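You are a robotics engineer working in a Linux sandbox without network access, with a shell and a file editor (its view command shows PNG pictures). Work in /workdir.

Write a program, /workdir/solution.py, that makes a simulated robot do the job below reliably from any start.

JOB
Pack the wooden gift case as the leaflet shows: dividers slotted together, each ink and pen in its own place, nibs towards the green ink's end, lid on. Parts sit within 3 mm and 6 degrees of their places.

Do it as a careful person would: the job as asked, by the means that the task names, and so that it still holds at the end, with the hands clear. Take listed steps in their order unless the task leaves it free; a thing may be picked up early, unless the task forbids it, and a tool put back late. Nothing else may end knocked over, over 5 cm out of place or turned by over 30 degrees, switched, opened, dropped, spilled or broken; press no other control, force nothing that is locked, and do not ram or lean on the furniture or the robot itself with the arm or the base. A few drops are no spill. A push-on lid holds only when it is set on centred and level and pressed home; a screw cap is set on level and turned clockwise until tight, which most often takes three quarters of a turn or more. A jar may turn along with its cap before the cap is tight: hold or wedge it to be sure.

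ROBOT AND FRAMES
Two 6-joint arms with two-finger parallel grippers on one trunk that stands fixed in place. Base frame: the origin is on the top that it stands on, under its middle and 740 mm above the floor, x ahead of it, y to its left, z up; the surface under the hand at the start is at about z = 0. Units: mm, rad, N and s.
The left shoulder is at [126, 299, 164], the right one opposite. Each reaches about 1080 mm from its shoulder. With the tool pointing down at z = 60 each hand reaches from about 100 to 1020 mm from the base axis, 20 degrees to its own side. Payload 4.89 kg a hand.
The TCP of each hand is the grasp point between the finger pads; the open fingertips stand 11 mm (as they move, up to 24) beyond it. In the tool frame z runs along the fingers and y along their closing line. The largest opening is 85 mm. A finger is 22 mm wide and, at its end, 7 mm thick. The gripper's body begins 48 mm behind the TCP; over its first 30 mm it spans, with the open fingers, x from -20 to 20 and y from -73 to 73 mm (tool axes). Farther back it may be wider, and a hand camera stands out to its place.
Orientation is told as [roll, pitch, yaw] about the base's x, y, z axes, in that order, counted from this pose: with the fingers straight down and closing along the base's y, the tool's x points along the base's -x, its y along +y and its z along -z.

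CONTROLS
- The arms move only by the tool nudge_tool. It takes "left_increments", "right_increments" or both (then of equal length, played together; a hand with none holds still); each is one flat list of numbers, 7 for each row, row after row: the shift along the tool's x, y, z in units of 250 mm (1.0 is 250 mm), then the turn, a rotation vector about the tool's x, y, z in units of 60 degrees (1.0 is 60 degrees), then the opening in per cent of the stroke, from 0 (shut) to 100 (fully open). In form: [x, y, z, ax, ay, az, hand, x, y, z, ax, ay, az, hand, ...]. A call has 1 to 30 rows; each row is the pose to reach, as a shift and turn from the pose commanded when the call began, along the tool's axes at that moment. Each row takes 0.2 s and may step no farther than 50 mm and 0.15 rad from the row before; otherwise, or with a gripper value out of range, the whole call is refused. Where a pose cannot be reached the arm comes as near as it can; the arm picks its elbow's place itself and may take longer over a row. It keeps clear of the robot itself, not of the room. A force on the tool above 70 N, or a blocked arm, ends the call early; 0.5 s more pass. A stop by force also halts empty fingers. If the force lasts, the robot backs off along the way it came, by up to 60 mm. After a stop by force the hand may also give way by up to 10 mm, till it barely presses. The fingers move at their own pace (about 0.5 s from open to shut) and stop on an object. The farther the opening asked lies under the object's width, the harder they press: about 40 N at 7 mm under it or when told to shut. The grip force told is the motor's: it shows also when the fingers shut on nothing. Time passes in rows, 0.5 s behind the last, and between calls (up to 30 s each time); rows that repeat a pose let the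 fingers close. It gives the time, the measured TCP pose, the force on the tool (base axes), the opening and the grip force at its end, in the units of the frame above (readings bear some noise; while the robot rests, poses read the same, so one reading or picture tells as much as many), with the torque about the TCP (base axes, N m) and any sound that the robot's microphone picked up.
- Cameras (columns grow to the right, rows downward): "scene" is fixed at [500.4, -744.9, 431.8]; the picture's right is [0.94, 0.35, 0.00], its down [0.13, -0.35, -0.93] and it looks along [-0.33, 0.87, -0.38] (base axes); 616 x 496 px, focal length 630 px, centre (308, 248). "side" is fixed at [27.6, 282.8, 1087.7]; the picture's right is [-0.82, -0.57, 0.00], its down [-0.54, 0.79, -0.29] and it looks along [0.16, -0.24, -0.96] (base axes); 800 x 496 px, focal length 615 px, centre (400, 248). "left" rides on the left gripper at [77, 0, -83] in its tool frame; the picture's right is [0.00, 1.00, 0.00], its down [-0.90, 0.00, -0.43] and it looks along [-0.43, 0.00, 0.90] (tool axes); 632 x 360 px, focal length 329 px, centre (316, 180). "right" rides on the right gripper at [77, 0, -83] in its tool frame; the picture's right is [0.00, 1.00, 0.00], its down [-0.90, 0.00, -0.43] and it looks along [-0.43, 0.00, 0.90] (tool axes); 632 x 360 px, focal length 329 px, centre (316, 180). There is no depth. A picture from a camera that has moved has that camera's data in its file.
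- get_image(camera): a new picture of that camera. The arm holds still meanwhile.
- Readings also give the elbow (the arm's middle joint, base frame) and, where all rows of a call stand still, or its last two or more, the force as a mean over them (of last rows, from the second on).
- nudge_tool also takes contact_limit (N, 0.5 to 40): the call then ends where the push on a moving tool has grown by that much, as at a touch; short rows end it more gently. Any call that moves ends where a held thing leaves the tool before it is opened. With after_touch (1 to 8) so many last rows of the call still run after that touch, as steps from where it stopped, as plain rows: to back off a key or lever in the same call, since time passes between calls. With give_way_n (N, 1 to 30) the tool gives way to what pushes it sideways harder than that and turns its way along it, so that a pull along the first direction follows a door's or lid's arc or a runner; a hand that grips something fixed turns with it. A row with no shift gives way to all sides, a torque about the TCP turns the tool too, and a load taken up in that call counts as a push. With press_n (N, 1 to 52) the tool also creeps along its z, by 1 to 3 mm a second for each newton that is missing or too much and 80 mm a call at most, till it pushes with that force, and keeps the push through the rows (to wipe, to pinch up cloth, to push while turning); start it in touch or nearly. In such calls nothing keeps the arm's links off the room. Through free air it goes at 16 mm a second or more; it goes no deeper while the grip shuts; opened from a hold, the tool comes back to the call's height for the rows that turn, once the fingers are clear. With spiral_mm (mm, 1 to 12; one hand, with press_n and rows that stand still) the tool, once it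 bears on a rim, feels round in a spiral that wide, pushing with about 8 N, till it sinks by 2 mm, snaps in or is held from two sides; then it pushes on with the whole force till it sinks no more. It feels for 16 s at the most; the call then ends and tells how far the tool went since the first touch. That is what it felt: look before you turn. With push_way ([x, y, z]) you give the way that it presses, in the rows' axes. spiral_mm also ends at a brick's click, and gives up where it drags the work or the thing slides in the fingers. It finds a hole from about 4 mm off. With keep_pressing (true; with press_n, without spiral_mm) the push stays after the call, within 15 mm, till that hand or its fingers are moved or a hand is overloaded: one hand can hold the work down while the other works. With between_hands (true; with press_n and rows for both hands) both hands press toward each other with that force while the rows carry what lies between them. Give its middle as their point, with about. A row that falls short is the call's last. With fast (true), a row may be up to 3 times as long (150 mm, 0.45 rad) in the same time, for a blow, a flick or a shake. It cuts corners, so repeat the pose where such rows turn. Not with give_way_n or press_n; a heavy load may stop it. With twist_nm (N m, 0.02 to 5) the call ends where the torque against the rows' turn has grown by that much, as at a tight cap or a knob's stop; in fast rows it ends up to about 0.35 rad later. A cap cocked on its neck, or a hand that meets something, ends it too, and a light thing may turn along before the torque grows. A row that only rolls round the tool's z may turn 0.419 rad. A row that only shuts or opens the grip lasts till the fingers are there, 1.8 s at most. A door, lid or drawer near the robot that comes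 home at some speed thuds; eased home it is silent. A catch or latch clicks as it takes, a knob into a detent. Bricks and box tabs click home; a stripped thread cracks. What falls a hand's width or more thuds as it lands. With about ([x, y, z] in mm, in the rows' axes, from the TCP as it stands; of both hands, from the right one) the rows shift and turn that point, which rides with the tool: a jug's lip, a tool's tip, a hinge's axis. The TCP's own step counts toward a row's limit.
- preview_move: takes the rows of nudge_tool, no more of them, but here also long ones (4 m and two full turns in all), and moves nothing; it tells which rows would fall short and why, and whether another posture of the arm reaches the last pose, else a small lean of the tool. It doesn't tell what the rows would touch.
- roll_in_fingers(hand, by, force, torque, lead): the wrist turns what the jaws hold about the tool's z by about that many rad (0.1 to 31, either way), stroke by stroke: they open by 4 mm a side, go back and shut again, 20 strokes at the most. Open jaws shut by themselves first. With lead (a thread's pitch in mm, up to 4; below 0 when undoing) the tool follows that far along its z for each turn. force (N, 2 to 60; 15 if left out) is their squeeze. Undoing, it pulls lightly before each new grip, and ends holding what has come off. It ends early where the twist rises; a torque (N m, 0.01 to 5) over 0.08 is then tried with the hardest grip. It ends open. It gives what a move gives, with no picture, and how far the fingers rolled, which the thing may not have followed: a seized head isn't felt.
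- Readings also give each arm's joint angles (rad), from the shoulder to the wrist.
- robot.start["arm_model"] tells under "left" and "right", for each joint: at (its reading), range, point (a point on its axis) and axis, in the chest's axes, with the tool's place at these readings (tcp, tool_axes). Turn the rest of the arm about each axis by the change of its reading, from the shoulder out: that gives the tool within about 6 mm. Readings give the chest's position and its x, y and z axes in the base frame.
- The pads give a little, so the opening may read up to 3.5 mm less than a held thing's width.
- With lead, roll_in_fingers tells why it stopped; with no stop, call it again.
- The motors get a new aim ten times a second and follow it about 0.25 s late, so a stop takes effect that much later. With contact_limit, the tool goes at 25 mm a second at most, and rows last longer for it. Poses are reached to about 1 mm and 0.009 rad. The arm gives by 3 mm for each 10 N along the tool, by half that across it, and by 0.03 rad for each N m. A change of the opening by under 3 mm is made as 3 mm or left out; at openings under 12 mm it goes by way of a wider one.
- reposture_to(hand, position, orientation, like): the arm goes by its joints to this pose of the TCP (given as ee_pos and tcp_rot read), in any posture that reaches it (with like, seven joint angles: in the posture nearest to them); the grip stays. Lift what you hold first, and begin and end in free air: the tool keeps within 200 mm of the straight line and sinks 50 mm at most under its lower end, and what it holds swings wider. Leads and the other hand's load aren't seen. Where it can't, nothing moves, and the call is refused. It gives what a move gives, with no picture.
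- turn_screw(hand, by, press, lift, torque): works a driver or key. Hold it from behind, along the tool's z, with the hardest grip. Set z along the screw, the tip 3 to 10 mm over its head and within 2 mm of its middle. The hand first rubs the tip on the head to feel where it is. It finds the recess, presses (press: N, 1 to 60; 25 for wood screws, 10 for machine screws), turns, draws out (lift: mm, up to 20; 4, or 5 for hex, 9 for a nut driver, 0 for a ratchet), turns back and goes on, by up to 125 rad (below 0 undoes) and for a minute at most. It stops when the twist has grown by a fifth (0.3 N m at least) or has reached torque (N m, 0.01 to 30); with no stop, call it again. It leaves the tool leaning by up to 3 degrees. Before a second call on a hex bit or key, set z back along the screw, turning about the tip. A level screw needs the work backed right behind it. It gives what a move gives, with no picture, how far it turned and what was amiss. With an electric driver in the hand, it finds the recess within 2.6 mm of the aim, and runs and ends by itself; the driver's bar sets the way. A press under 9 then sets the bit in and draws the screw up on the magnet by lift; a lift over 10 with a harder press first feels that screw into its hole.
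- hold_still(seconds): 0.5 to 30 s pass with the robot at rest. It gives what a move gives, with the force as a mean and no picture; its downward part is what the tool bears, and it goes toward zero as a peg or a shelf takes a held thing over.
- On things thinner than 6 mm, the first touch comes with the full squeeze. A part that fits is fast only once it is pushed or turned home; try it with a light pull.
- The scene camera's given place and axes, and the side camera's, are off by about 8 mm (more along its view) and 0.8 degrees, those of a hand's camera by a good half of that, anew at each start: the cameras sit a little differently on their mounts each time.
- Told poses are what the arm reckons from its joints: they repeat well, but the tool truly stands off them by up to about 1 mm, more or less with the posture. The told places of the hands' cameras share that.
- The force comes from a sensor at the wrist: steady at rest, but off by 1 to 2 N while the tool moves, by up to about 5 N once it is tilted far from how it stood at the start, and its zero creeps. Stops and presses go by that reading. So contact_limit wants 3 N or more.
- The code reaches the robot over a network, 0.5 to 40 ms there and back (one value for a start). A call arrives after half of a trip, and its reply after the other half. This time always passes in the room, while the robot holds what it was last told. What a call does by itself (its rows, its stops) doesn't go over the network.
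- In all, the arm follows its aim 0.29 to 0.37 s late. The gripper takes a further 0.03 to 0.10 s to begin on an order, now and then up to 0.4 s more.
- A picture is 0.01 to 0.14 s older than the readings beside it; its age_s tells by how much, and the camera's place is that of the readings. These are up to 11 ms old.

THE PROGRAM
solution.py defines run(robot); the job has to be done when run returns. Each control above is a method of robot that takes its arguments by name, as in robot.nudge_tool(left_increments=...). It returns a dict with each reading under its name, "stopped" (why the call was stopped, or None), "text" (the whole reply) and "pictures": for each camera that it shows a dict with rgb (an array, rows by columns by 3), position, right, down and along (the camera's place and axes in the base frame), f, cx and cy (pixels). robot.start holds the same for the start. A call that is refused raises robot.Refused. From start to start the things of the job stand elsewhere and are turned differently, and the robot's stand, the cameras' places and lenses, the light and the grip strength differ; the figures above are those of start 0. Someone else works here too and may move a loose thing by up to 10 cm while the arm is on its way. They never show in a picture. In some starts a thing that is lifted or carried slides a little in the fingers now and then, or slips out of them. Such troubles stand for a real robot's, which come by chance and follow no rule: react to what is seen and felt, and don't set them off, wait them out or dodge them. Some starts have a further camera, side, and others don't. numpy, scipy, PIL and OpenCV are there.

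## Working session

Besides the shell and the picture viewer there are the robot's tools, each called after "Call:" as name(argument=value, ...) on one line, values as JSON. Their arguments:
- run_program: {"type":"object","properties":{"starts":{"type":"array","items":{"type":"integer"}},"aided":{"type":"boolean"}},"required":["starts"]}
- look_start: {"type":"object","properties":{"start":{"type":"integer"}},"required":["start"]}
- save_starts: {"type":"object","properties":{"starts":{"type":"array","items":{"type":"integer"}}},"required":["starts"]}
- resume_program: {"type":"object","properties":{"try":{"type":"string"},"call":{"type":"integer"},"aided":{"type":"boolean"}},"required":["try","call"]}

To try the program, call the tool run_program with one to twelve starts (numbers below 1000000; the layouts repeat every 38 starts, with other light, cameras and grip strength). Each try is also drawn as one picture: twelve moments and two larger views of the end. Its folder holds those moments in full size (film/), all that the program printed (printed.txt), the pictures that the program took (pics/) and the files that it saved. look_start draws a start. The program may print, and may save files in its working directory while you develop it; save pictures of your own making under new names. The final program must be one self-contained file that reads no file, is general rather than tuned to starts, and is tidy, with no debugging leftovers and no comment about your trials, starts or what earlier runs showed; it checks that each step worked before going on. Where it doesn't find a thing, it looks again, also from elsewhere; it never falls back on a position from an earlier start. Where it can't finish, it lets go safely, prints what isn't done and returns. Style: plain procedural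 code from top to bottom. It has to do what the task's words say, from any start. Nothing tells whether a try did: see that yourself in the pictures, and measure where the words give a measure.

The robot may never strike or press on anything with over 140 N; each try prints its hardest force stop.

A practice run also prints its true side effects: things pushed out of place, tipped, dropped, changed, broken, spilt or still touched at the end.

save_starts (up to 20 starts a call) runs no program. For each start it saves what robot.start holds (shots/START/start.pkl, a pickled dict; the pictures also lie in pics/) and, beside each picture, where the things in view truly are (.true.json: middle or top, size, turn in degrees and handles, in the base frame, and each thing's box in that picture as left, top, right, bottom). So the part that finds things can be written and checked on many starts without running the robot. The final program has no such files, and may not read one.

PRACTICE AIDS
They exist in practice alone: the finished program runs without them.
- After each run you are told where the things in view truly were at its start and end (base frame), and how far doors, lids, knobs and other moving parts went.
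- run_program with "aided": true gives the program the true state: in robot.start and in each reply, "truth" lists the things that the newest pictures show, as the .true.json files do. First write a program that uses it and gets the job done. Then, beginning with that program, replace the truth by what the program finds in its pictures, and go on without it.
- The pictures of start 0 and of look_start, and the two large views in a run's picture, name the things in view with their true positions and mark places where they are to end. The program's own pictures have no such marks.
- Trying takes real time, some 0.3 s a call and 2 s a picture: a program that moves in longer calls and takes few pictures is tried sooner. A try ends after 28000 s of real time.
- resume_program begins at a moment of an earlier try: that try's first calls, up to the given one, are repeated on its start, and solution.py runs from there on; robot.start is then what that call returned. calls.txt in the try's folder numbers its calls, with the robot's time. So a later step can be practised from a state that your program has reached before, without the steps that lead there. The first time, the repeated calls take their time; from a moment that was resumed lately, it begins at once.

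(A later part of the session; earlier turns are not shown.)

```bash
cd /workdir && cat dev/p4_find.py dev/p9_run.py dev/x_m.py dev/x_dbg.py
```

```text
# ---------------------------------------------------------------- finding things

MOUNT_FIRMNESS = np.array([0.2, 0.2, 0.12, 90, 90, 90])
EDGE_BIAS = 0.22        # blur shifts a bright edge outward by this many pixels
CASE = Record(name="case", half=vec(95, 83), top=29.0, blueness=(0.7, 1.2), knob=(0.9, 1.1))
WALL, LINER, LINER_TOP = 5.0, 4.0, 35.0
LID = Record(name="lid", half=vec(95, 83), top=34.0, blueness=(0.75, 1.6), knob=(0.3, 0.78))
RACK = Record(name="divider rack", half=vec(110, 100), top=12.0, blueness=(0.2, 0.68), knob=(0, 9))
REST = Record(name="pen rest", half=vec(69.6, 49.6), top=6.0, blueness=(0.2, 0.68), knob=(0, 9))


def level_view(picture, image, place, height, half, pitch):
    """The image laid out on a level plane round place; columns run along the place's x and rows along its y."""
    position, axes = camera_pose(picture)
    count = 2 * np.round(np.array(half) / pitch).astype(int) + 1
    frame = about_z(place[2]) * pitch
    first = vec(place[0], place[1], height) - frame[:, :2] @ (count // 2)
    lens = np.array([[picture.f, 0, picture.centre[0]], [0, picture.f, picture.centre[1]], [0, 0, 1]])
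    warp = lens @ axes.T @ np.column_stack([frame[:, 0], frame[:, 1], first - position])
    return cv2.warpPerspective(image, warp, (int(count[0]), int(count[1])),
                               flags=cv2.INTER_LINEAR | cv2.WARP_INVERSE_MAP)


def to_base(place, point):
    return point @ about_z(place[2]).T + vec(place[0], place[1], 0)


def to_local(place, point):
    return (point - vec(place[0], place[1], 0)) @ about_z(place[2])


def below(picture):
    """The place on the table at the picture's middle."""
    return np.append(on_level(picture, picture.centre, 0.0)[:2], 0.0)


def box_guesses(picture, box, count=4):
    """Places where the outline of a bright box of this size stands out from the dark table."""
    pitch, cells = 3.0, 140
    brightness = cv2.GaussianBlur(np.log(picture.grey + 12), (0, 0), 0.8)
    free = cv2.erode(picture.free, np.ones((9, 9), np.uint8), borderValue=0).astype(np.float32)
    along = np.arange(-cells, cells + 1) * pitch
    guesses = []
    for yaw in np.radians(np.arange(0, 180, 4)):
        place = below(picture) + [0, 0, yaw]
        eye = to_local(place, camera_pose(picture)[0])
        views = [[level_view(picture, image, place, height, (along[-1],) * 2, pitch) for image in (brightness, free)]
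                 for height in (box.top, 0.0)]
        score = 0
        for axis in (0, 1):
            rises = [np.gradient(view, axis=1 - axis) * (seen > 0.99) for view, seen in views]
            for sign in (-1, 1):
                faces_eye = (sign * (eye[axis] - along) > 0).reshape((1, -1) if axis == 0 else (-1, 1))
                step = np.clip(-sign * np.where(faces_eye, rises[1], rises[0]) * 5 - 0.2, 0, 1)
                length = int(2 * box.half[1 - axis] / pitch) | 1
                side = cv2.blur(step, (1, length) if axis == 0 else (length, 1))
                side = np.roll(side, -sign * round(box.half[axis] / pitch), 1 - axis)
                score = score + np.sqrt(np.maximum(side, 0) + 0.05)
        for _ in range(count):
            row, column = np.unravel_index(np.argmax(score), score.shape)
            guesses.append((score[row, column], np.append(to_base(place, vec(along[column], along[row], 0))[:2], yaw)))
            score[max(row - 20, 0):row + 20, max(column - 20, 0):column + 20] = 0
    kept = []
    for _, place in sorted(guesses, key=lambda guess: -guess[0]):
        if all(np.hypot(*(place - other)[:2]) > 40 or abs(wrap(place[2] - other[2], np.pi)) > 0.5 for other in kept):
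            kept.append(place)
    return kept[:count]


def box_outline(picture, box, place):
    """The edges that a box shows against the table, in its own frame. The case also shows its liner's inner edge."""
    eye = to_local(place, camera_pose(picture)[0])
    edges = []
    for axis in (0, 1):
        for sign in (-1, 1):
            outward, half = sign * np.eye(3)[axis], box.half[axis]
            slant = (half - eye @ outward) / (eye[2] - box.top)     # above 0 where the outer face is hidden
            lines = [(0, box.top * (slant > 0), -outward)] if box is not CASE or 0 < slant < 0.75 else []
            if box is CASE:
                lines += [(WALL + LINER, LINER_TOP, outward)] + [(WALL, LINER_TOP, -outward)] * int(slant > 0.95)
            for inset, height, bright in lines:
                middle = outward * (half - inset) + height * UP
                lengthwise = np.eye(3)[1 - axis] * (box.half[1 - axis] - inset - 3)
                edges.append(edge(middle - lengthwise, middle + lengthwise, bright))
    return np.vstack(edges)


def slide_box(pictures, box, place, reach):
    """Slides a box along its x and then its y, by up to reach, to where its edges show the most contrast."""
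    shifts = np.arange(-reach, reach + 0.1, 0.5)
    for axis in (0, 1):
        way, marks = about_z(place[2])[:, axis], 0
        for picture in pictures:
            outline = box_outline(picture, box, place)
            edges = placed(place, outline[outline[:, 2, axis] != 0])
            dark, bright = (project(picture, edges[:, 0] + side * edges[:, 2] + shifts[:, None, None] * way)
                            for side in (-1, 1))
            rise = np.log((sample(picture.grey, bright) + 12) / (sample(picture.grey, dark) + 12))
            marks = marks + (rise.clip(-0.2, 0.6) * in_sight(picture, dark) * in_sight(picture, bright)).sum(axis=1)
        place = place + shifts[np.argmax(marks - 1e-6 * np.abs(shifts))] * way
    return place


def fit_box(pictures, box, place, reaches=(8, 4, 2, 2), mount_too=False):
    """Fits a box's outline in the pictures, and if asked the camera's mount. Tells what share of the outline agrees."""
    values = np.append(place, now.mount_fault.get(pictures[0].hand, np.zeros(6))) if mount_too else place
    firmness = np.append([0.01, 0.01, 0.5], MOUNT_FIRMNESS)[:len(values)]
    for reach in reaches:
        outlines = [box_outline(picture, box, values) for picture in pictures]
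        hits = [find_edges(picture, placed(values, outline), reach, fault=values[3:] if mount_too else None)
                for picture, outline in zip(pictures, outlines)]
        used = np.vstack([outline[hit.found] for outline, hit in zip(outlines, hits)])
        trust = np.where(used[:, 0, 2] > 0, 1.0, 0.3)

        def misfit(tried):
            fault = tried[3:] if mount_too else None
            return trust * np.concatenate([misses(picture, hit, to_base(tried, outline[:, 0]), fault) - EDGE_BIAS
                                           for picture, hit, outline in zip(pictures, hits, outlines)])

        values = solve(misfit, values, values * (np.arange(len(values)) < 3), firmness, max(0.3, reach / 4 - 0.2))
    good = np.abs(misfit(values) / trust) < 0.9
    firm = np.abs(used[good, 2, :2]).sum(axis=0).min() >= 15
    return Record(place=values[:3], fault=values[3:], share=good.sum() / max(sum(hit.visible.sum() for hit in hits), 1),
                  cover=firm * good.sum() / sum(len(outline) for outline in outlines))


def refit_box(pictures, box, earlier):
    """Fits a box that stands within a few mm of where it stood before."""
    return fit_box(pictures, box, slide_box(pictures, box, earlier, 8), (3, 2, 2))


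def colour_at(picture, points):
    """The median colour that the picture shows at these points; NaN if they are hardly seen."""
    pixels = project(picture, points)
    colours = sample(picture.rgb, pixels[None])[0][in_sight(picture, pixels)]
    return np.median(colours, axis=0) if len(colours) > len(points) / 4 else np.full(3, np.nan)


def looks_like(picture, box, place):
    """Tells the boxes apart: the racks are more orange than the table, and the lid has a brown knob in its middle."""
    spread = np.array([[x, y, 0] for x in np.linspace(-0.7, 0.7, 11) for y in np.linspace(-0.7, 0.7, 11)])
    outline = placed(place, box_outline(picture, LID if box is CASE else box, place))
    inner, table, knob = (np.divide(*colour_at(picture, points)[[2, 0]] + 1) for points in (
        to_base(place, spread * np.append(box.half, 0) + 8 * UP), outline[:, 0] - 6 * outline[:, 2],
        to_base(place, 5 * CIRCLE + (box.top + 10) * UP)))
    return box.blueness[0] < inner / table < box.blueness[1] and box.knob[0] < knob / inner < box.knob[1]


def find_box(pictures, box):
    """The box's place from pictures that may show it anywhere, or None. Sightings that agree support each other."""
    sightings, best = [], (0.35, None)
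    for picture in pictures:
        fits = [fit_box([picture], box, guess, mount_too=picture.hand not in now.mount_fault)
                for guess in box_guesses(picture, box)]
        sightings += [(fit.share * fit.cover, fit.place, picture) for fit in fits
                      if fit.share * fit.cover > 0.35 and looks_like(picture, box, fit.place)]
        for score, place, seen_in in sightings:
            support = [other[0]
                       for other in sightings if np.hypot(*(other[1] - place)[:2]) < 20 and other[2] is not seen_in]
            best = max(best, (score + 0.5 * max(support, default=0), place), key=lambda found: found[0])
        if best[0] > 1.15:
            break
    return best[1]


PEN_SHAPE = np.array([[-79, 0.5], [-77, 2.0], [-40, 2.8], [0, 3.2], [15, 3.3], [21, 3.6], [31, 5.2], [36, 5.4],
                      [41, 4.6], [44, 2.8], [49, 3.8], [54, 3.4], [60, 4.2], [66, 3.5], [73, 2.0], [79.5, 0.3]])
PEN_PITCH = 0.4


def pen_pattern():
    """Weights that reward glints and rims along a glass pen's outline and calm just outside it."""
    across, along = np.mgrid[-25:26, -213:214] * PEN_PITCH
    radius = np.interp(along, *PEN_SHAPE.T)
    outside = np.hypot(np.maximum(np.abs(across) - radius, 0), np.maximum(np.abs(along) - 79, 0))
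    rim = (outside < 0.3) * (0.25 + (np.abs(across) > radius - 1.3))
    calm = ((outside > 0.9) & (outside < 3.5)) * 1.0
    rim[along < -74] *= 3
    calm[(along < -79.5) & (np.abs(across) < 2.5)] = 3
    return (rim / rim.sum() - calm / calm.sum()).astype(np.float32)


def glassiness(picture, place, height, half):
    """A level view of how much each spot differs from its neighbours across the pen's way."""
    view = level_view(picture, np.log(picture.rgb + 15), place, height, half, PEN_PITCH)
    seen = level_view(picture, cv2.erode(picture.free, np.ones((5, 5)), borderValue=0), place, height, half, PEN_PITCH)
    view = cv2.GaussianBlur(view, (0, 0), sigmaX=1.2, sigmaY=0.5)
    rims = np.sqrt(np.abs(np.gradient(view, axis=0)).max(axis=2).clip(0.008, 0.1))
    hue = view[..., 2] - view[..., 0]
    body = np.sqrt(np.abs(hue - median_filter(hue, (61, 1), mode="reflect")).clip(0.02, 0.2))
    marks = rims + 0.4 * body
    return np.where(seen, marks - np.median(marks), 0).astype(np.float32)


def find_pen(pictures, place, height, reach, turns):
    """A mark for the best match of a pen within reach (along, across) of place, and its middle and its nib's way."""
    pattern, best = pen_pattern(), (0.0, place)
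    half = (np.array(pattern.shape[::-1]) // 2) * PEN_PITCH + reach
    view = np.mean([glassiness(picture, place, height, half + [3, 22]) for picture in pictures], axis=0)
    middle, size = np.array(view.shape[::-1]) // 2, 2 * np.round(half / PEN_PITCH).astype(int) + 1
    for turn in turns:
        spin = about_z(turn)[:2, :2]
        warp = np.column_stack([spin, middle - spin @ (size // 2)])
        spun = cv2.warpAffine(view, warp, size.tolist(), flags=cv2.WARP_INVERSE_MAP | cv2.INTER_LINEAR)
        marks = cv2.matchTemplate(spun, pattern, cv2.TM_CCORR)
        row, column = np.unravel_index(np.argmax(marks), marks.shape)
        if marks[row, column] > best[0]:
            shift = (vec(column, row) - np.array(marks.shape[::-1]) // 2) * PEN_PITCH
            best = marks[row, column], np.append(to_base(place, np.append(spin @ shift, 0))[:2], place[2] + turn)
    return best


CAP_TOP, DISC_RADIUS, BOTTLE_RADIUS = 52.0, 8.75, 18.5
INK_HUES = {"red": 1, "orange": 24, "yellow": 49, "green": 130, "teal": 182, "blue": 228, "purple": 270, "pink": 334}


def saturation_of(ink):
    return 0.4 if ink == "pink" else 0.72


def ink_of(colour):
    """The ink whose cap has this colour, as against white; None for the brown of the lid's knob."""
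    hue, saturation, value = cv2.cvtColor(colour.astype(np.float32)[None, None], cv2.COLOR_RGB2HSV)[0, 0]
    ink = min(INK_HUES, key=lambda ink: abs(wrap(hue - INK_HUES[ink], 360)) + 60 * abs(saturation - saturation_of(ink)))
    return None if ink in ("orange", "yellow") and value < 0.68 else ink


def fit_cap(picture, middle, reach=3):
    """Fits the coloured disc on a bottle's white cap, at a known height. Gives its middle and its ink, or None."""
    white = cv2.GaussianBlur(picture.rgb.min(axis=2), (0, 0), 0.5)
    for reach in (reach, 1.5):
        edges = np.stack([middle + DISC_RADIUS * CIRCLE, np.cross(UP, CIRCLE), CIRCLE], axis=1)
        hits = find_edges(picture, edges, reach, white)
        if hits.found.sum() < 16:
            return None

        def misfit(tried):
            return misses(picture, hits, vec(tried[0], tried[1], middle[2]) + tried[2] * CIRCLE)

        likely = vec(middle[0], middle[1], DISC_RADIUS)
        fit = solve(misfit, likely, likely, vec(0.01, 0.01, 0.3), 0.6, rounds=3)
        middle = vec(fit[0], fit[1], middle[2])
    rim = sample(white, project(picture, middle + (fit[2] + vec(0.5, 1, 1.5))[:, None, None] * CIRCLE)).max(axis=0)
    white_all_round = np.divide(*np.percentile(rim[hits.visible], [25, 85]) + 1) > 0.35
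    if (np.abs(misfit(fit)) < 0.8).sum() < 15 or abs(fit[2] - DISC_RADIUS) > 1.3 or not white_all_round:
        return None
    disc, ring = (colour_at(picture, middle + radius * CIRCLE) for radius in (4.5, fit[2] + 1.0))
    return Record(middle=middle, ink=ink_of(disc / ring.max()))


def find_caps(picture, height=CAP_TOP):
    """Every upright bottle's cap that the picture shows, but for those that are printed on the leaflet."""
    place, pitch = below(picture), max(0.6, (camera_pose(picture)[0][2] - height) / 400)
    half = vec(340, 520) * pitch
    view = level_view(picture, picture.rgb * picture.free[..., None], place, height, half, pitch)
    white = view.min(axis=2)
    tint = 1 - (white + 10) / (view.max(axis=2) + 10)

    def around(image, radius, every):
        return np.array([np.roll(image, np.round(radius / pitch * way[:2]).astype(int), (1, 0))
                         for way in CIRCLE[::every]])

    ring = np.median(around(cv2.dilate(white, np.ones((3, 3))), DISC_RADIUS + 1, 2), axis=0)
    ring_tint = np.sort(around(cv2.erode(tint, np.ones((3, 3))), DISC_RADIUS + 1, 2), axis=0)[-2]
    marks = np.minimum((ring - around(white, 5.5, 3).max(axis=0)) / (ring + 30),
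                       around(tint, 5.5, 3).min(axis=0) - ring_tint)
    marks = cv2.GaussianBlur(marks, (0, 0), 1.0)
    caps = []
    for row, column in np.argwhere((marks > 0.08) & (marks == cv2.dilate(marks, np.ones((21, 21))))):
        shift = (vec(column, row) - np.array(marks.shape[::-1]) // 2) * pitch
        cap = fit_cap(picture, vec(*(place[:2] + shift), height))
        if cap and cap.ink and gap(balls(picture.position, cap.middle * [1, 1, 0], 0, 20), now.tall_things) > 0:
            caps.append(cap)
    return caps


DIVIDER_HEIGHT = 29.0
DIVIDERS = {"long": Record(half=89.5, cuts=[(x, 7.5) for x in (-44, 0, 44)], liner=76),
            "notched": Record(half=77.5, cuts=[(x, -7.5) for x in (-32, 32)], liner=88)}


def wood_image(picture, kind):
    """An image in which this kind of divider is brighter than both the rack and the table."""
    red, green, blue = np.moveaxis(cv2.GaussianBlur(picture.rgb, (0, 0), 0.7) + 12, 2, 0)
    return green * blue / red if kind == "long" else 100 * (red / green) ** 2.5


def top_image(picture, kind):
    """An image in which a standing divider's lit top stands out from its own sides as well."""
    return np.log(wood_image(picture, kind)) + np.log(picture.grey + 12) * (kind == "notched")


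def divider_shift(picture, kind, frame):
    """How far a divider stands along its slot from this frame; None unless its top and both of its ends show."""
    half, image = DIVIDERS[kind].half, top_image(picture, kind)

    def tones(along, across):
        pixels = project(picture, frame[0] + along[:, None, None] * frame[1][:, 0] + across[:, None] * frame[1][:, 1])
        return np.where(in_sight(picture, pixels), sample(image, pixels), np.nan).mean(axis=1)

    shifts, top = np.arange(half - 92.5, 92.6 - half, 0.1), vec(-1, 0, 1)
    steps = [tones(shifts + side * (half - 1), top) - tones(shifts + side * (half + 1), top) for side in (-1, 1)]
    marks = np.sqrt(np.nan_to_num(steps).clip(0, None).prod(axis=0))
    along = np.linspace(-60, 60, 30)
    standing_out = np.median(np.nan_to_num(tones(along, top) - tones(along, vec(-14, 14))))
    say("ends", float(marks.max()), float(standing_out))
    return shifts[marks > 0.8 * marks.max()].mean() if marks.max() > 0.15 and standing_out > -0.15 else None


# ---------------------------------------------------------------- the job

TRIES = 10
STEPS = [("finding the things", survey)]
STEPS += [(f"long divider {k + 1}", set_divider, "long", k, 0, y, 0) for k, y in enumerate((32, -32))]
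STEPS += [(f"notched divider {k + 1}", set_divider, "notched", k, x, 0, np.pi / 2) for k, x in enumerate((0, 44, -44))]
STEPS += [("blue pen", set_pen, 0), ("red pen", set_pen, 1)]
STEPS += [(f"{ink} ink", set_ink, ink, (-66, -22, 22, 66)[k % 4], 54 if k < 4 else -54)
          for k, ink in enumerate(INK_HUES)]
STEPS += [("lid", set_lid)]


def set_down(hand, height):
    """Lowers the load until it bears, at the most to this height of the tool, and lets go of it."""
    position, axes = now.aim[hand]
    feel_way(hand, [(vec(position[0], position[1], height), axes)], 2, 10)
    let_go(hand, read(hand, "gripper_width") + 14)


def put_back(hand):
    rise(hand, 140)
    travel(hand, *raised(now.taken_from, HOVER))
    go(hand, *raised(now.taken_from, 30))
    set_down(hand, now.taken_from[0][2] - 6)


def free_hands(last_resort):
    """Puts what a hand still holds back where it came from; as a last resort, down where it is."""
    for hand in HANDS:
        if now.load[hand] is not None:
            succeeds("putting it back", put_back, hand)
        if now.load[hand] is not None and last_resort:
            succeeds("setting it down", set_down, hand, TIP_REACH + 5)
    return all(load is None for load in now.load.values())


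def succeeds(name, action, *values):
    """Tries an action. Whatever stops it, a failed check or a refused call, is printed and ends that action only."""
    try:
        action(*values)
        return True
    except Exception as trouble:
        print(f"{name}: {trouble}")
        say("TROUBLE", name, trouble)
        return False


def carry_out(name, step, *values):
    now.lost_at = None
    for attempt in range(TRIES):
        now.robot.tag = step.__name__; say("STEP", name) if attempt else None
        if free_hands(attempt > 1) and succeeds(name, step, *values, attempt > 0):
            return True
    return False


def run(robot):
    begin(robot)
    left_to_do = list(STEPS)
    while left_to_do and carry_out(*left_to_do[0]):
        left_to_do.pop(0)
    free_hands(True)
    for hand in HANDS:
        succeeds(f"parking the {hand} arm", park, hand)
    print("Not done: " + ", ".join(step[0] for step in left_to_do) if left_to_do else "The case is packed and closed.")
_travel=travel; rng=None; ARM=[False]
def travel(hand,P,R):
    if ARM[0] and now.load[hand] is not None and np.hypot(*(P-now.case)[:2])<60:
        ARM[0]=False
        poses=route(hand,(P,R),idle_balls(hand))
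        poses=[q for a,b in zip([now.aim[hand]]+poses,poses) for q in line(a,b,rng.choice([10,18,30]))]
        k=int(rng.uniform(0,1)**1.5*(len(poses)-1))
        if k>3: glide(hand,poses[:k-3]); poses=poses[k-3:]; k=3
        poses=poses[:k+4]+poses[:k+4][-1:]*2
        rows=as_rows(now.aim[hand],poses,0)
        for j in range(k,len(poses)): rows[7*j+6]=30
        now.reading=now.robot.nudge_tool(**{hand+'_increments':rows}); now.aim[hand]=tool_pose(hand); now.opening[hand]=26
        now.reading=now.robot.hold_still(seconds=1.5)
        now.load[hand]=None; now.lost_at=now.aim[hand][0]; say('DROP',now.lost_at)
        raise Slipped('DROPPED on purpose')
    _travel(hand,P,R)
def views(target,distance,tag):
    hand=best_viewer(target,distance); now.opening[hand],yaw=85,tool_angles(now.aim[hand][1])[0]
    now.robot.tag=tag
    for turn,slant in ((0,0.05),(1.5,0.4),(-1.5,0.4)): look_at(hand,target,distance,slant,yaw+turn+ROUND_ABOUT)
def run(robot):
    global rng
    robot=Spy(robot); begin(robot); rng=np.random.default_rng(1+int(abs(robot.start["left_ee_pos"][0]*10)))
    for st in STEPS[:6]:
        if not carry_out(*st): return
    for n,name in enumerate(('blue','red')):
        ARM[0]=True; now.robot.tag='pen'
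        succeeds(name,set_pen,n,n>0)
        if now.lost_at is None: continue
        succeeds('v',views,now.lost_at*[1,1,0]+15*UP,220,f'dropped pen {name} a')
        t=[k for k in robot.last if name+' gift pen' in k['name']]
        say('TRUE',t)
        if t: succeeds('v',views,np.array(t[0]['centre'])+np.append(rng.uniform(-10,10,2),0),200,f'dropped pen {name} b')

import pickle, time, json
def log(*a):
    with open('log.txt','a') as f: print(*a,file=f)
class Spy:
    def __init__(s, robot):
        s.r=robot; s.start=robot.start; s.Refused=robot.Refused; s.n=0; s.meta=[]; s.truth={}; s.tag=''; s.loud=False; s.hold=None; s.count_previews=True; s.pv=0
        s.note(robot.start)
    def note(s,r):
        t=r.get('truth')
        if t:
            s.last=t['things'] if isinstance(t,dict) else t
    def watch(s,r,h):
        if not r.get('truth'): return
        if r[h+'_gripper_force']<10: s.hold=None; return
        P=np.array(r[h+'_ee_pos']); R=Rotation.from_euler("xyz",r[h+'_tcp_rot']).as_matrix()@FINGERS_DOWN
        c=[k for k in s.last if 'case' not in k['name'] and 'centre' in k and (s.hold is None or k['name']==s.hold[0])]
        if not c: return
        k=min(c,key=lambda k:np.linalg.norm(np.array(k['centre'])-P)); o=(np.array(k['centre'])-P)@R
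        if s.hold is None:
            if np.linalg.norm(o)<45: s.hold=(k['name'],o)
        elif np.linalg.norm(o-s.hold[1])>2.0:
            log(f"  SLID #{s.n} {k['name']} {np.round(o-s.hold[1],1)} tilt {k['tilt']} z {P[2]:.0f} w {r[h+'_gripper_width']}"); s.hold=(k['name'],o)
    def __getattr__(s,name):
        def call(**k):
            s.n+=name!='preview_move' or s.count_previews
            r=getattr(s.r,name)(**k); s.note(r)
            if name=='nudge_tool': s.watch(r,'left' if 'left_increments' in k else 'right')
            if name=='nudge_tool' and 'out of reach' in r['text']: log('REACH',s.n,r['text'][r['text'].index('out of reach'):][:200].replace('\n',' '))
            if name=='preview_move' and (s.pv<1 or 'row ' in r['text'] and 'short' in r['text']): s.pv+=1; log('PREVIEW',s.n,r['text'][:400].replace('\n',' '))
            if name=='get_image':
                import copy
                state={a:copy.deepcopy(b) for a,b in vars(now).items() if a not in('robot','reading','pictures')}
                s.meta.append(dict(n=s.n,hand=k['camera'],tag=s.tag,reading={a:b for a,b in now.reading.items() if a not in('pictures','truth')},
                                   state=state,truth=getattr(s,'last',None),shot={a:b for a,b in r['pictures'][k['camera']].items() if a!='rgb'}))
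                pickle.dump(s.meta,open('meta.pk','wb'))
            elif name=='nudge_tool' and (s.loud or r['stopped'] and 'as was asked' not in r['stopped'] or r.get('sound')):
                h='left' if 'left_increments' in k else 'right'
                log(f"  #{s.n} {h[0]} p{np.round(r[h+'_ee_pos'],1)} F{np.round(r[h+'_force'],1)} M{np.round(r[h+'_moment'],2)} w{r[h+'_gripper_width']} g{r[h+'_gripper_force']} {(r['stopped'] or '')[:90]} {r.get('sound') or ''}")
            return r
        return call
def say(*a):
    log(f'[{now.robot.n} {now.reading["clock"]:.0f}s]',*[np.round(x,2) if isinstance(x,(np.ndarray,float)) else x for x in a])
def snap(hand,tag):
    old=now.robot.tag; now.robot.tag=tag; p=take_picture(hand); now.robot.tag=old; return p
def restore(robot,d,n):
    robot=Spy(robot); m=[m for m in pickle.load(open(f'/workdir/runs/{d}/meta.pk','rb')) if m['n']<=n][-1]
    vars(now).update(m['state']); now.robot=robot; now.reading=m['reading'] if m['n']==n else robot.start; robot.n=n
    if m['n']!=n: now.aim={h:tool_pose(h) for h in HANDS}
    return robot,m
def true_offset(x,y):
    L=getattr(now.robot,'last',[]); c=[k for k in L if 'case' in k['name']]
    if not c: return None
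    place=nearest_turn(vec(*c[0]['centre'][:2],np.radians(c[0]['yaw'])),now.case); place[2]=now.case[2]
    o=[to_local(place,np.array(k['centre']))[:2]-[x,y] for k in L if ' ink' in k['name']]
    o=min(o,key=np.linalg.norm) if o else None
    return None if o is None else ('true',o.round(1).tolist(),round(float(np.linalg.norm(o)),1))
```

```bash
cd /workdir && cat dev/p5_plan.py dev/p6_survey.py
```

```text
# ---------------------------------------------------------------- choosing poses

PARK_HEADINGS = (1.2, 0.5, 1.6, 2.25, 2.7)
ROUND_ABOUT = np.radians([0, 30, -30, 60, -60, 90, -90, 120, -120, 150, -150, 180])
HOVER = 78.0            # things are carried this far above where they stand


def park_pose(hand, heading):
    """The arm folded close to its base; heading counts outward from straight ahead."""
    bearing = SIDE[hand] * (heading - np.arcsin(WRIST_OFFSET / 230))
    position = ARM_BASE[hand] * [1, 1, 0] + vec(230 * np.cos(bearing), 230 * np.sin(bearing), 320)
    return position, tool_axes(SIDE[hand] * heading)


def parks(hand):
    poses = {heading: park_pose(hand, heading) for heading in PARK_HEADINGS}
    return {heading: all_balls(arm_shape(hand, *pose))
            for heading, pose in poses.items() if clearance(hand, *pose) > 10}


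def park(hand, headings=PARK_HEADINGS):
    """Folds the arm at the first of these headings that it has a free way to, and tells whether there was one."""
    if now.parked[hand] in headings:
        return True
    rise(hand)
    for heading in headings:
        if try_travel(hand, *park_pose(hand, heading)):
            now.parked[hand] = heading
            return True
    return False


def take_turn(hand, heading=PARK_HEADINGS[0]):
    """Gets the other arm out of this hand's way."""
    other = other_hand(hand)
    if not (park(other, [heading]) or park(hand, PARK_HEADINGS[:3]) and park(other, [heading])):
        raise Trouble(f"the {other} arm cannot make way")
    now.busy, now.parked[hand] = hand, None


def rise(hand, height=125.0):
    position = now.aim[hand][0]
    if position[2] < height - 5:
        go(hand, position + (height - position[2]) * UP)


def ease(hand, pose, idle, rises=(0.0,)):
    """The room at a pose and above it, and a mark that also prefers an untwisted wrist."""
    room = min(clearance(hand, pose[0] + up * UP, pose[1], idle) for up in rises)
    return room, min(room, 25) - (3 * abs(arm_shape(hand, *pose).joints[5]) if room > -150 else 0)


def view_pose(target, distance, yaw, slant, aside=0.0):
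    axes = tool_axes(yaw, 0.447 - slant)
    return target - axes @ (CAMERA_AXES @ vec(aside, 0, distance) + CAMERA_AT), axes


def look_at(hand, target, distance, slant=0.15, yaws=None, aside=0.0):
    """Takes a picture of target from the nearest side that the arm can go to; None if there is none."""
    idle = idle_balls(hand)
    if yaws is None:
        yaws = tool_angles(now.aim[hand][1])[0] + ROUND_ABOUT
    for more_slant in (0, 0.25, -0.3):
        for yaw in yaws:
            pose = view_pose(target, distance, yaw, slant + more_slant, aside)
            if pose[0][2] > 95 and clearance(hand, *pose, idle) > 8:
                rise(hand)
                if try_travel(hand, *pose):
                    return take_picture(hand)
    return None


def best_viewer(target, distance, hands=HANDS):
    """Makes room for the hand that has the freest view of target, and tells which it is."""
    poses = [view_pose(target, distance, yaw, 0.15) for yaw in ROUND_ABOUT]
    options = []
    for hand in hands:
        for heading, idle in parks(other_hand(hand)).items():
            views = min(sum(clearance(hand, *pose, idle) > 8 for pose in poses), 9)
            handy = 3 * (hand == now.busy) + (heading == now.parked[other_hand(hand)]) - 0.1 * heading
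            options.append((views + handy - 9 * (clearance(hand, *poses[0]) < -150), hand, heading))
    _, hand, heading = max(options)
    take_turn(hand, heading)
    return hand


def grip(along, middle, lowest, lean, yaw=0.0):
    """An item's frame as the hand sees it, when pinched at (along, 0, middle) with the fingertips down to lowest."""
    axes = tool_axes(yaw, lean)
    beyond = (middle - lowest - 11 * abs(np.sin(lean))) / np.cos(lean)
    return -axes.T @ (vec(along, 0, middle) + (beyond - TIP_REACH) * axes[:, 2]), axes.T


def tool_for(held, frame):
    """The tool's pose at which a held item has this frame."""
    axes = frame[1] @ held[1].T
    return frame[0] - axes @ held[0], axes


def held_as(hand, frame):
    position, axes = tool_pose(hand)
    return (frame[0] - position) @ axes, axes.T @ frame[1]


def frame_of(hand, held):
    position, axes = tool_pose(hand)
    return position + axes @ held[0], axes @ held[1]


def choose_move(grips, sources, goals, hands=HANDS):
    """The best hand and grip, and where the other arm is to park. Sources and goals list equivalent frames."""
    options = [(cost + (hand != now.busy) + 0.6 * (heading != now.parked[other_hand(hand)]) + 0.3 * heading,
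                hand, heading, idle, held)
               for hand in hands for heading, idle in parks(other_hand(hand)).items() for cost, held in grips]
    best = Record(cost=np.inf)
    for cost, hand, heading, idle, held in sorted(options, key=lambda option: option[0]):
        chosen, room = [], 25.0
        for frames in (sources, goals):
            if cost + (25 - room) / 4 < best.cost and room > 2:
                marks = [ease(hand, tool_for(held, frame), idle, (0, HOVER)) for frame in frames]
                index = int(np.argmax([mark for _, mark in marks]))
                chosen, room = chosen + [index], min(room, marks[index][0])
        if len(chosen) == 2 and cost + (25 - room) / 4 < best.cost and room > 2:
            best = Record(cost=cost + (25 - room) / 4, hand=hand, heading=heading, held=held, source=chosen[0],
                          goal=chosen[1])
    return best


def plan_move(grips, sources, goals):
    """Chooses hand and grip for a move and gets the other arm out of the way."""
    plan = choose_move(grips, sources, goals)
    if plan.cost == np.inf:
        raise Trouble("neither hand can make this move")
    take_turn(plan.hand, plan.heading)
    return plan

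# ---------------------------------------------------------------- looking round

RACKED_TOP, SLOTS = 33.0, (-80, -40, 0, 40, 80)
STATIONS = {"left": ((330, 330, 0.3), (330, 60, 0.0), (240, 100, 0.55), (260, -80, 0.3)),
            "right": ((350, -560, 0.7), (330, -380, 0.05), (280, -400, 0.3), (250, -120, 0.3), (200, -120, 0.6))}
CASE_VIEWS = ((0, 280, 0.1, 0), (-1.5, 260, 0.1, 70), (-2.3, 210, 0.05, 0), (-0.7, 300, 0.3, -90),
              (0, 200, 0.2, 0), (0.7, 300, 0.3, 90), (1.5, 260, 0.1, -70), (2.3, 210, 0.25, 0))


def look_round(hand, shift=(0, 0)):
    """Pictures of this hand's side of the table from high above."""
    take_turn(hand)
    rise(hand)
    pictures = []
    for x, y, lean in STATIONS[hand]:
        axes = tool_axes(0, lean)
        pose = vec(x + shift[0], y + shift[1], 430) - axes @ CAMERA_AT, axes
        if clearance(hand, *pose, idle_balls(hand)) > 8 and try_travel(hand, *pose):
            pictures.append(take_picture(hand))
    return pictures


def without(picture, low, high, frame):
    """The picture with a block that has this frame masked out."""
    masked = Record(**vars(picture))
    masked.free = picture.free.copy()
    outline = project(picture, corners(low, high) @ frame[1].T + frame[0])
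    cv2.fillConvexPoly(masked.free, cv2.convexHull(np.clip(outline, -3000, 3000).astype(np.int32)), 0)
    return masked


def frame_at(place, x=0.0, y=0.0, z=0.0, yaw=0.0):
    return to_base(place, vec(x, y, z)), about_z(place[2] + yaw)


def without_box(picture, box, place, margin=8.0):
    return without(picture, np.append(-box.half - margin, 0), np.append(box.half + margin, box.top), frame_at(place))


def leaflet_balls(pictures):
    """Balls that cover the leaflet, a white board that leans back from a straight foot line."""
    middle, half, pitch = vec(620, 0, 0), vec(200, 480), 4.0
    pictures = [without_box(without_box(picture, CASE, now.case, 20), LID, now.lid, 20) for picture in pictures]

    def strips(paleness, brightness, length):
        white = 0
        for picture in pictures:
            pale = picture.rgb.min(axis=2) > paleness * picture.rgb.max(axis=2)
            bright = picture.grey > brightness * np.percentile(picture.grey, 25)
            white = np.maximum(white, level_view(picture, (pale & bright) * picture.free, middle, 0, half, pitch))
        white = cv2.morphologyEx(white, cv2.MORPH_CLOSE, np.ones((4, 4)))
        return cv2.morphologyEx(white, cv2.MORPH_OPEN, np.ones((length, 3)))

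    wide = np.flatnonzero(strips(0.8, 2.2, 20).sum(axis=0) * pitch > 180)
    if len(wide) == 0:
        return NOTHING
    foot = wide[0] * pitch + middle[0] - half[0]
    along_foot = strips(0.6, 1.7, 10)[:, wide[0]:wide[0] + 10]      # here its shaded parts count too
    span = np.flatnonzero(along_foot.any(axis=1)) * pitch + middle[1] - half[1]
    return np.vstack([balls(vec(foot + 16, y, 0), vec(foot + 166, y, 235), 25, 10)
                      for y in np.linspace(span[0] + 10, span[-1] - 10, int(np.ptp(span) / 30) + 2)])


def calibrate(hand):
    """Finds how this hand's camera sits on its mount, from the case's rim seen from several sides."""
    target = np.append(now.case[:2], CASE.top)
    best_viewer(target, 250, [hand])
    heading = np.arctan2(*(target - ARM_BASE[hand])[1::-1]) + SIDE[hand] * 0.3
    pictures = []
    for turn, distance, slant, aside in CASE_VIEWS:
        picture = look_at(hand, target, distance, slant, heading + turn + vec(0, 0.3, -0.3), aside)
        if picture is not None:
            pictures.append(picture)
    if len(pictures) < 3:
        raise Trouble(f"the {hand} camera cannot see the case from enough sides")
    places = [now.case] + [find_box([picture], CASE) for picture in pictures[:3]]
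    fits = [fit_box(pictures, CASE, place, (10, 6, 3, 2, 2), mount_too=True) for place in places if place is not None]
    fit = max(fits, key=lambda fit: fit.share)
    if fit.share < 0.8:
        raise Trouble(f"the {hand} camera could not be measured against the case")
    now.mount_fault[hand], now.case = fit.fault, nearest_turn(fit.place, now.case)


def nearest_turn(place, earlier):
    """A box is the same after a half turn: keeps the yaw that it had before."""
    return vec(place[0], place[1], earlier[2] + wrap(place[2] - earlier[2], np.pi))


def search(box, pictures, hands, known=()):
    """Finds a box in these pictures, else in new ones from other places."""
    for hand, shift in [(None, None)] + [(hand, shift) for shift in ((70, 60), (-30, -70)) for hand in hands]:
        if hand is not None:
            pictures = look_round(hand, shift)
        for other in known:
            pictures = [without_box(picture, *other) for picture in pictures]
        place = find_box(pictures, box)
        if place is not None:
            return place
    raise Trouble(f"the {box.name} was not found")


def track(picture, box, earlier):
    """A box's place in a picture, at or near where it was before; None if it is not seen well."""
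    fit = refit_box([picture], box, earlier)
    if fit.share < 0.8 or fit.cover == 0:
        fits = [refit_box([picture], box, fit_box([picture], box, guess).place) for guess in box_guesses(picture, box)
                if np.hypot(*(guess - earlier)[:2]) < 150]
        fit = max([fit] + fits, key=lambda fit: fit.share * fit.cover)
    return nearest_turn(fit.place, earlier) if fit.share > 0.65 and fit.cover > 0.3 else None


def look_for(hand, box, earlier, hide=lambda picture: picture, yaw=None, spot=(0, 0), slant=0.25, nearest=240):
    """Measures a box from above a spot on it, from ever higher and from other sides until it shows well."""
    yaw = tool_angles(now.aim[hand][1])[0] if yaw is None else yaw
    for distance, turn in ((nearest, 0), (330, 0), (420, 0.8), (330, -1.6)):
        picture = look_at(hand, to_base(earlier, vec(*spot, box.top)), distance, slant, yaw + turn + ROUND_ABOUT)
        place = None if picture is None else track(hide(picture), box, earlier)
        if place is not None and np.hypot(*(place - earlier)[:2]) < 30:
            return place, picture
        earlier = earlier if place is None else place
    raise Trouble(f"the {box.name} is not where it was")


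def measure_rest(hand):
    """Measures the pen rest with the rack masked out, since a corner of the rack looks much like it."""
    now.rest, _ = look_for(hand, REST, now.rest, lambda picture: without_box(picture, RACK, now.rack, 4), slant=0.05)
    now.rest[2] += np.pi * (to_local(now.rest, frame_at(now.rack)[0])[1] < 0)       # its y points to the rack


def over_case(point):
    return np.all(np.abs(to_local(now.case, point)[:2]) < CASE.half + 8)


def note_inks(pictures):
    """Notes where each bottle outside the case stands, from the picture that sees it most nearly from above."""
    sightings = [(np.hypot(*(cap.middle - picture.position)[:2]), cap)
                 for picture in pictures for cap in find_caps(picture) if not over_case(cap.middle)]
    for _, cap in sorted(sightings, key=lambda sighting: -sighting[0]):
        now.inks[cap.ink] = cap.middle
    return {cap.ink for _, cap in sightings}


def sort_rack(picture):
    """Which slots of the rack hold which dividers: the long ones are paler than the rack, the notched ones redder."""
    def greenness(across, height):
        points = [to_base(now.rack, vec(along, across, height)) for along in np.linspace(-70, 70, 40)]
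        colour = colour_at(picture, np.array(points))
        return colour[1] / colour[0]

    rack = np.nanmedian([greenness(across, RACK.top) for across in (-94, -60, -20, 20, 60, 94)])
    shades = {across: greenness(across, RACKED_TOP) / rack for across in SLOTS}
    say(np.array(list(shades.values())))
    order = sorted(shades, key=shades.get)
    return {"long": sorted(order[3:]), "notched": sorted(order[:3])}


def survey(again):
    for hand in HANDS:
        rise(hand, 340)
    right, left = (look_round(hand, (30 * again, -40 * again)) for hand in ("right", "left"))
    now.case = search(CASE, left + right, HANDS)
    now.rack = search(RACK, left, HANDS)
    known = [(RACK, now.rack), (CASE, now.case)]
    now.rest, now.lid = search(REST, left, ["left"], known), search(LID, right + left, HANDS[::-1], known)
    now.bounds = vec(now.rack[0] + 440, now.rack[1] + 570)
    now.tall_things = leaflet_balls(left)
    for hand in HANDS:
        calibrate(hand)
    now.tall_things, now.inks = leaflet_balls(left), {}     # the same pictures now tell places more exactly
    note_inks(right + left)
    take_turn("left")
    now.rack, picture = look_for("left", RACK, now.rack)
    now.slots, now.racked = sort_rack(picture), set(SLOTS)
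    measure_rest("left")
```

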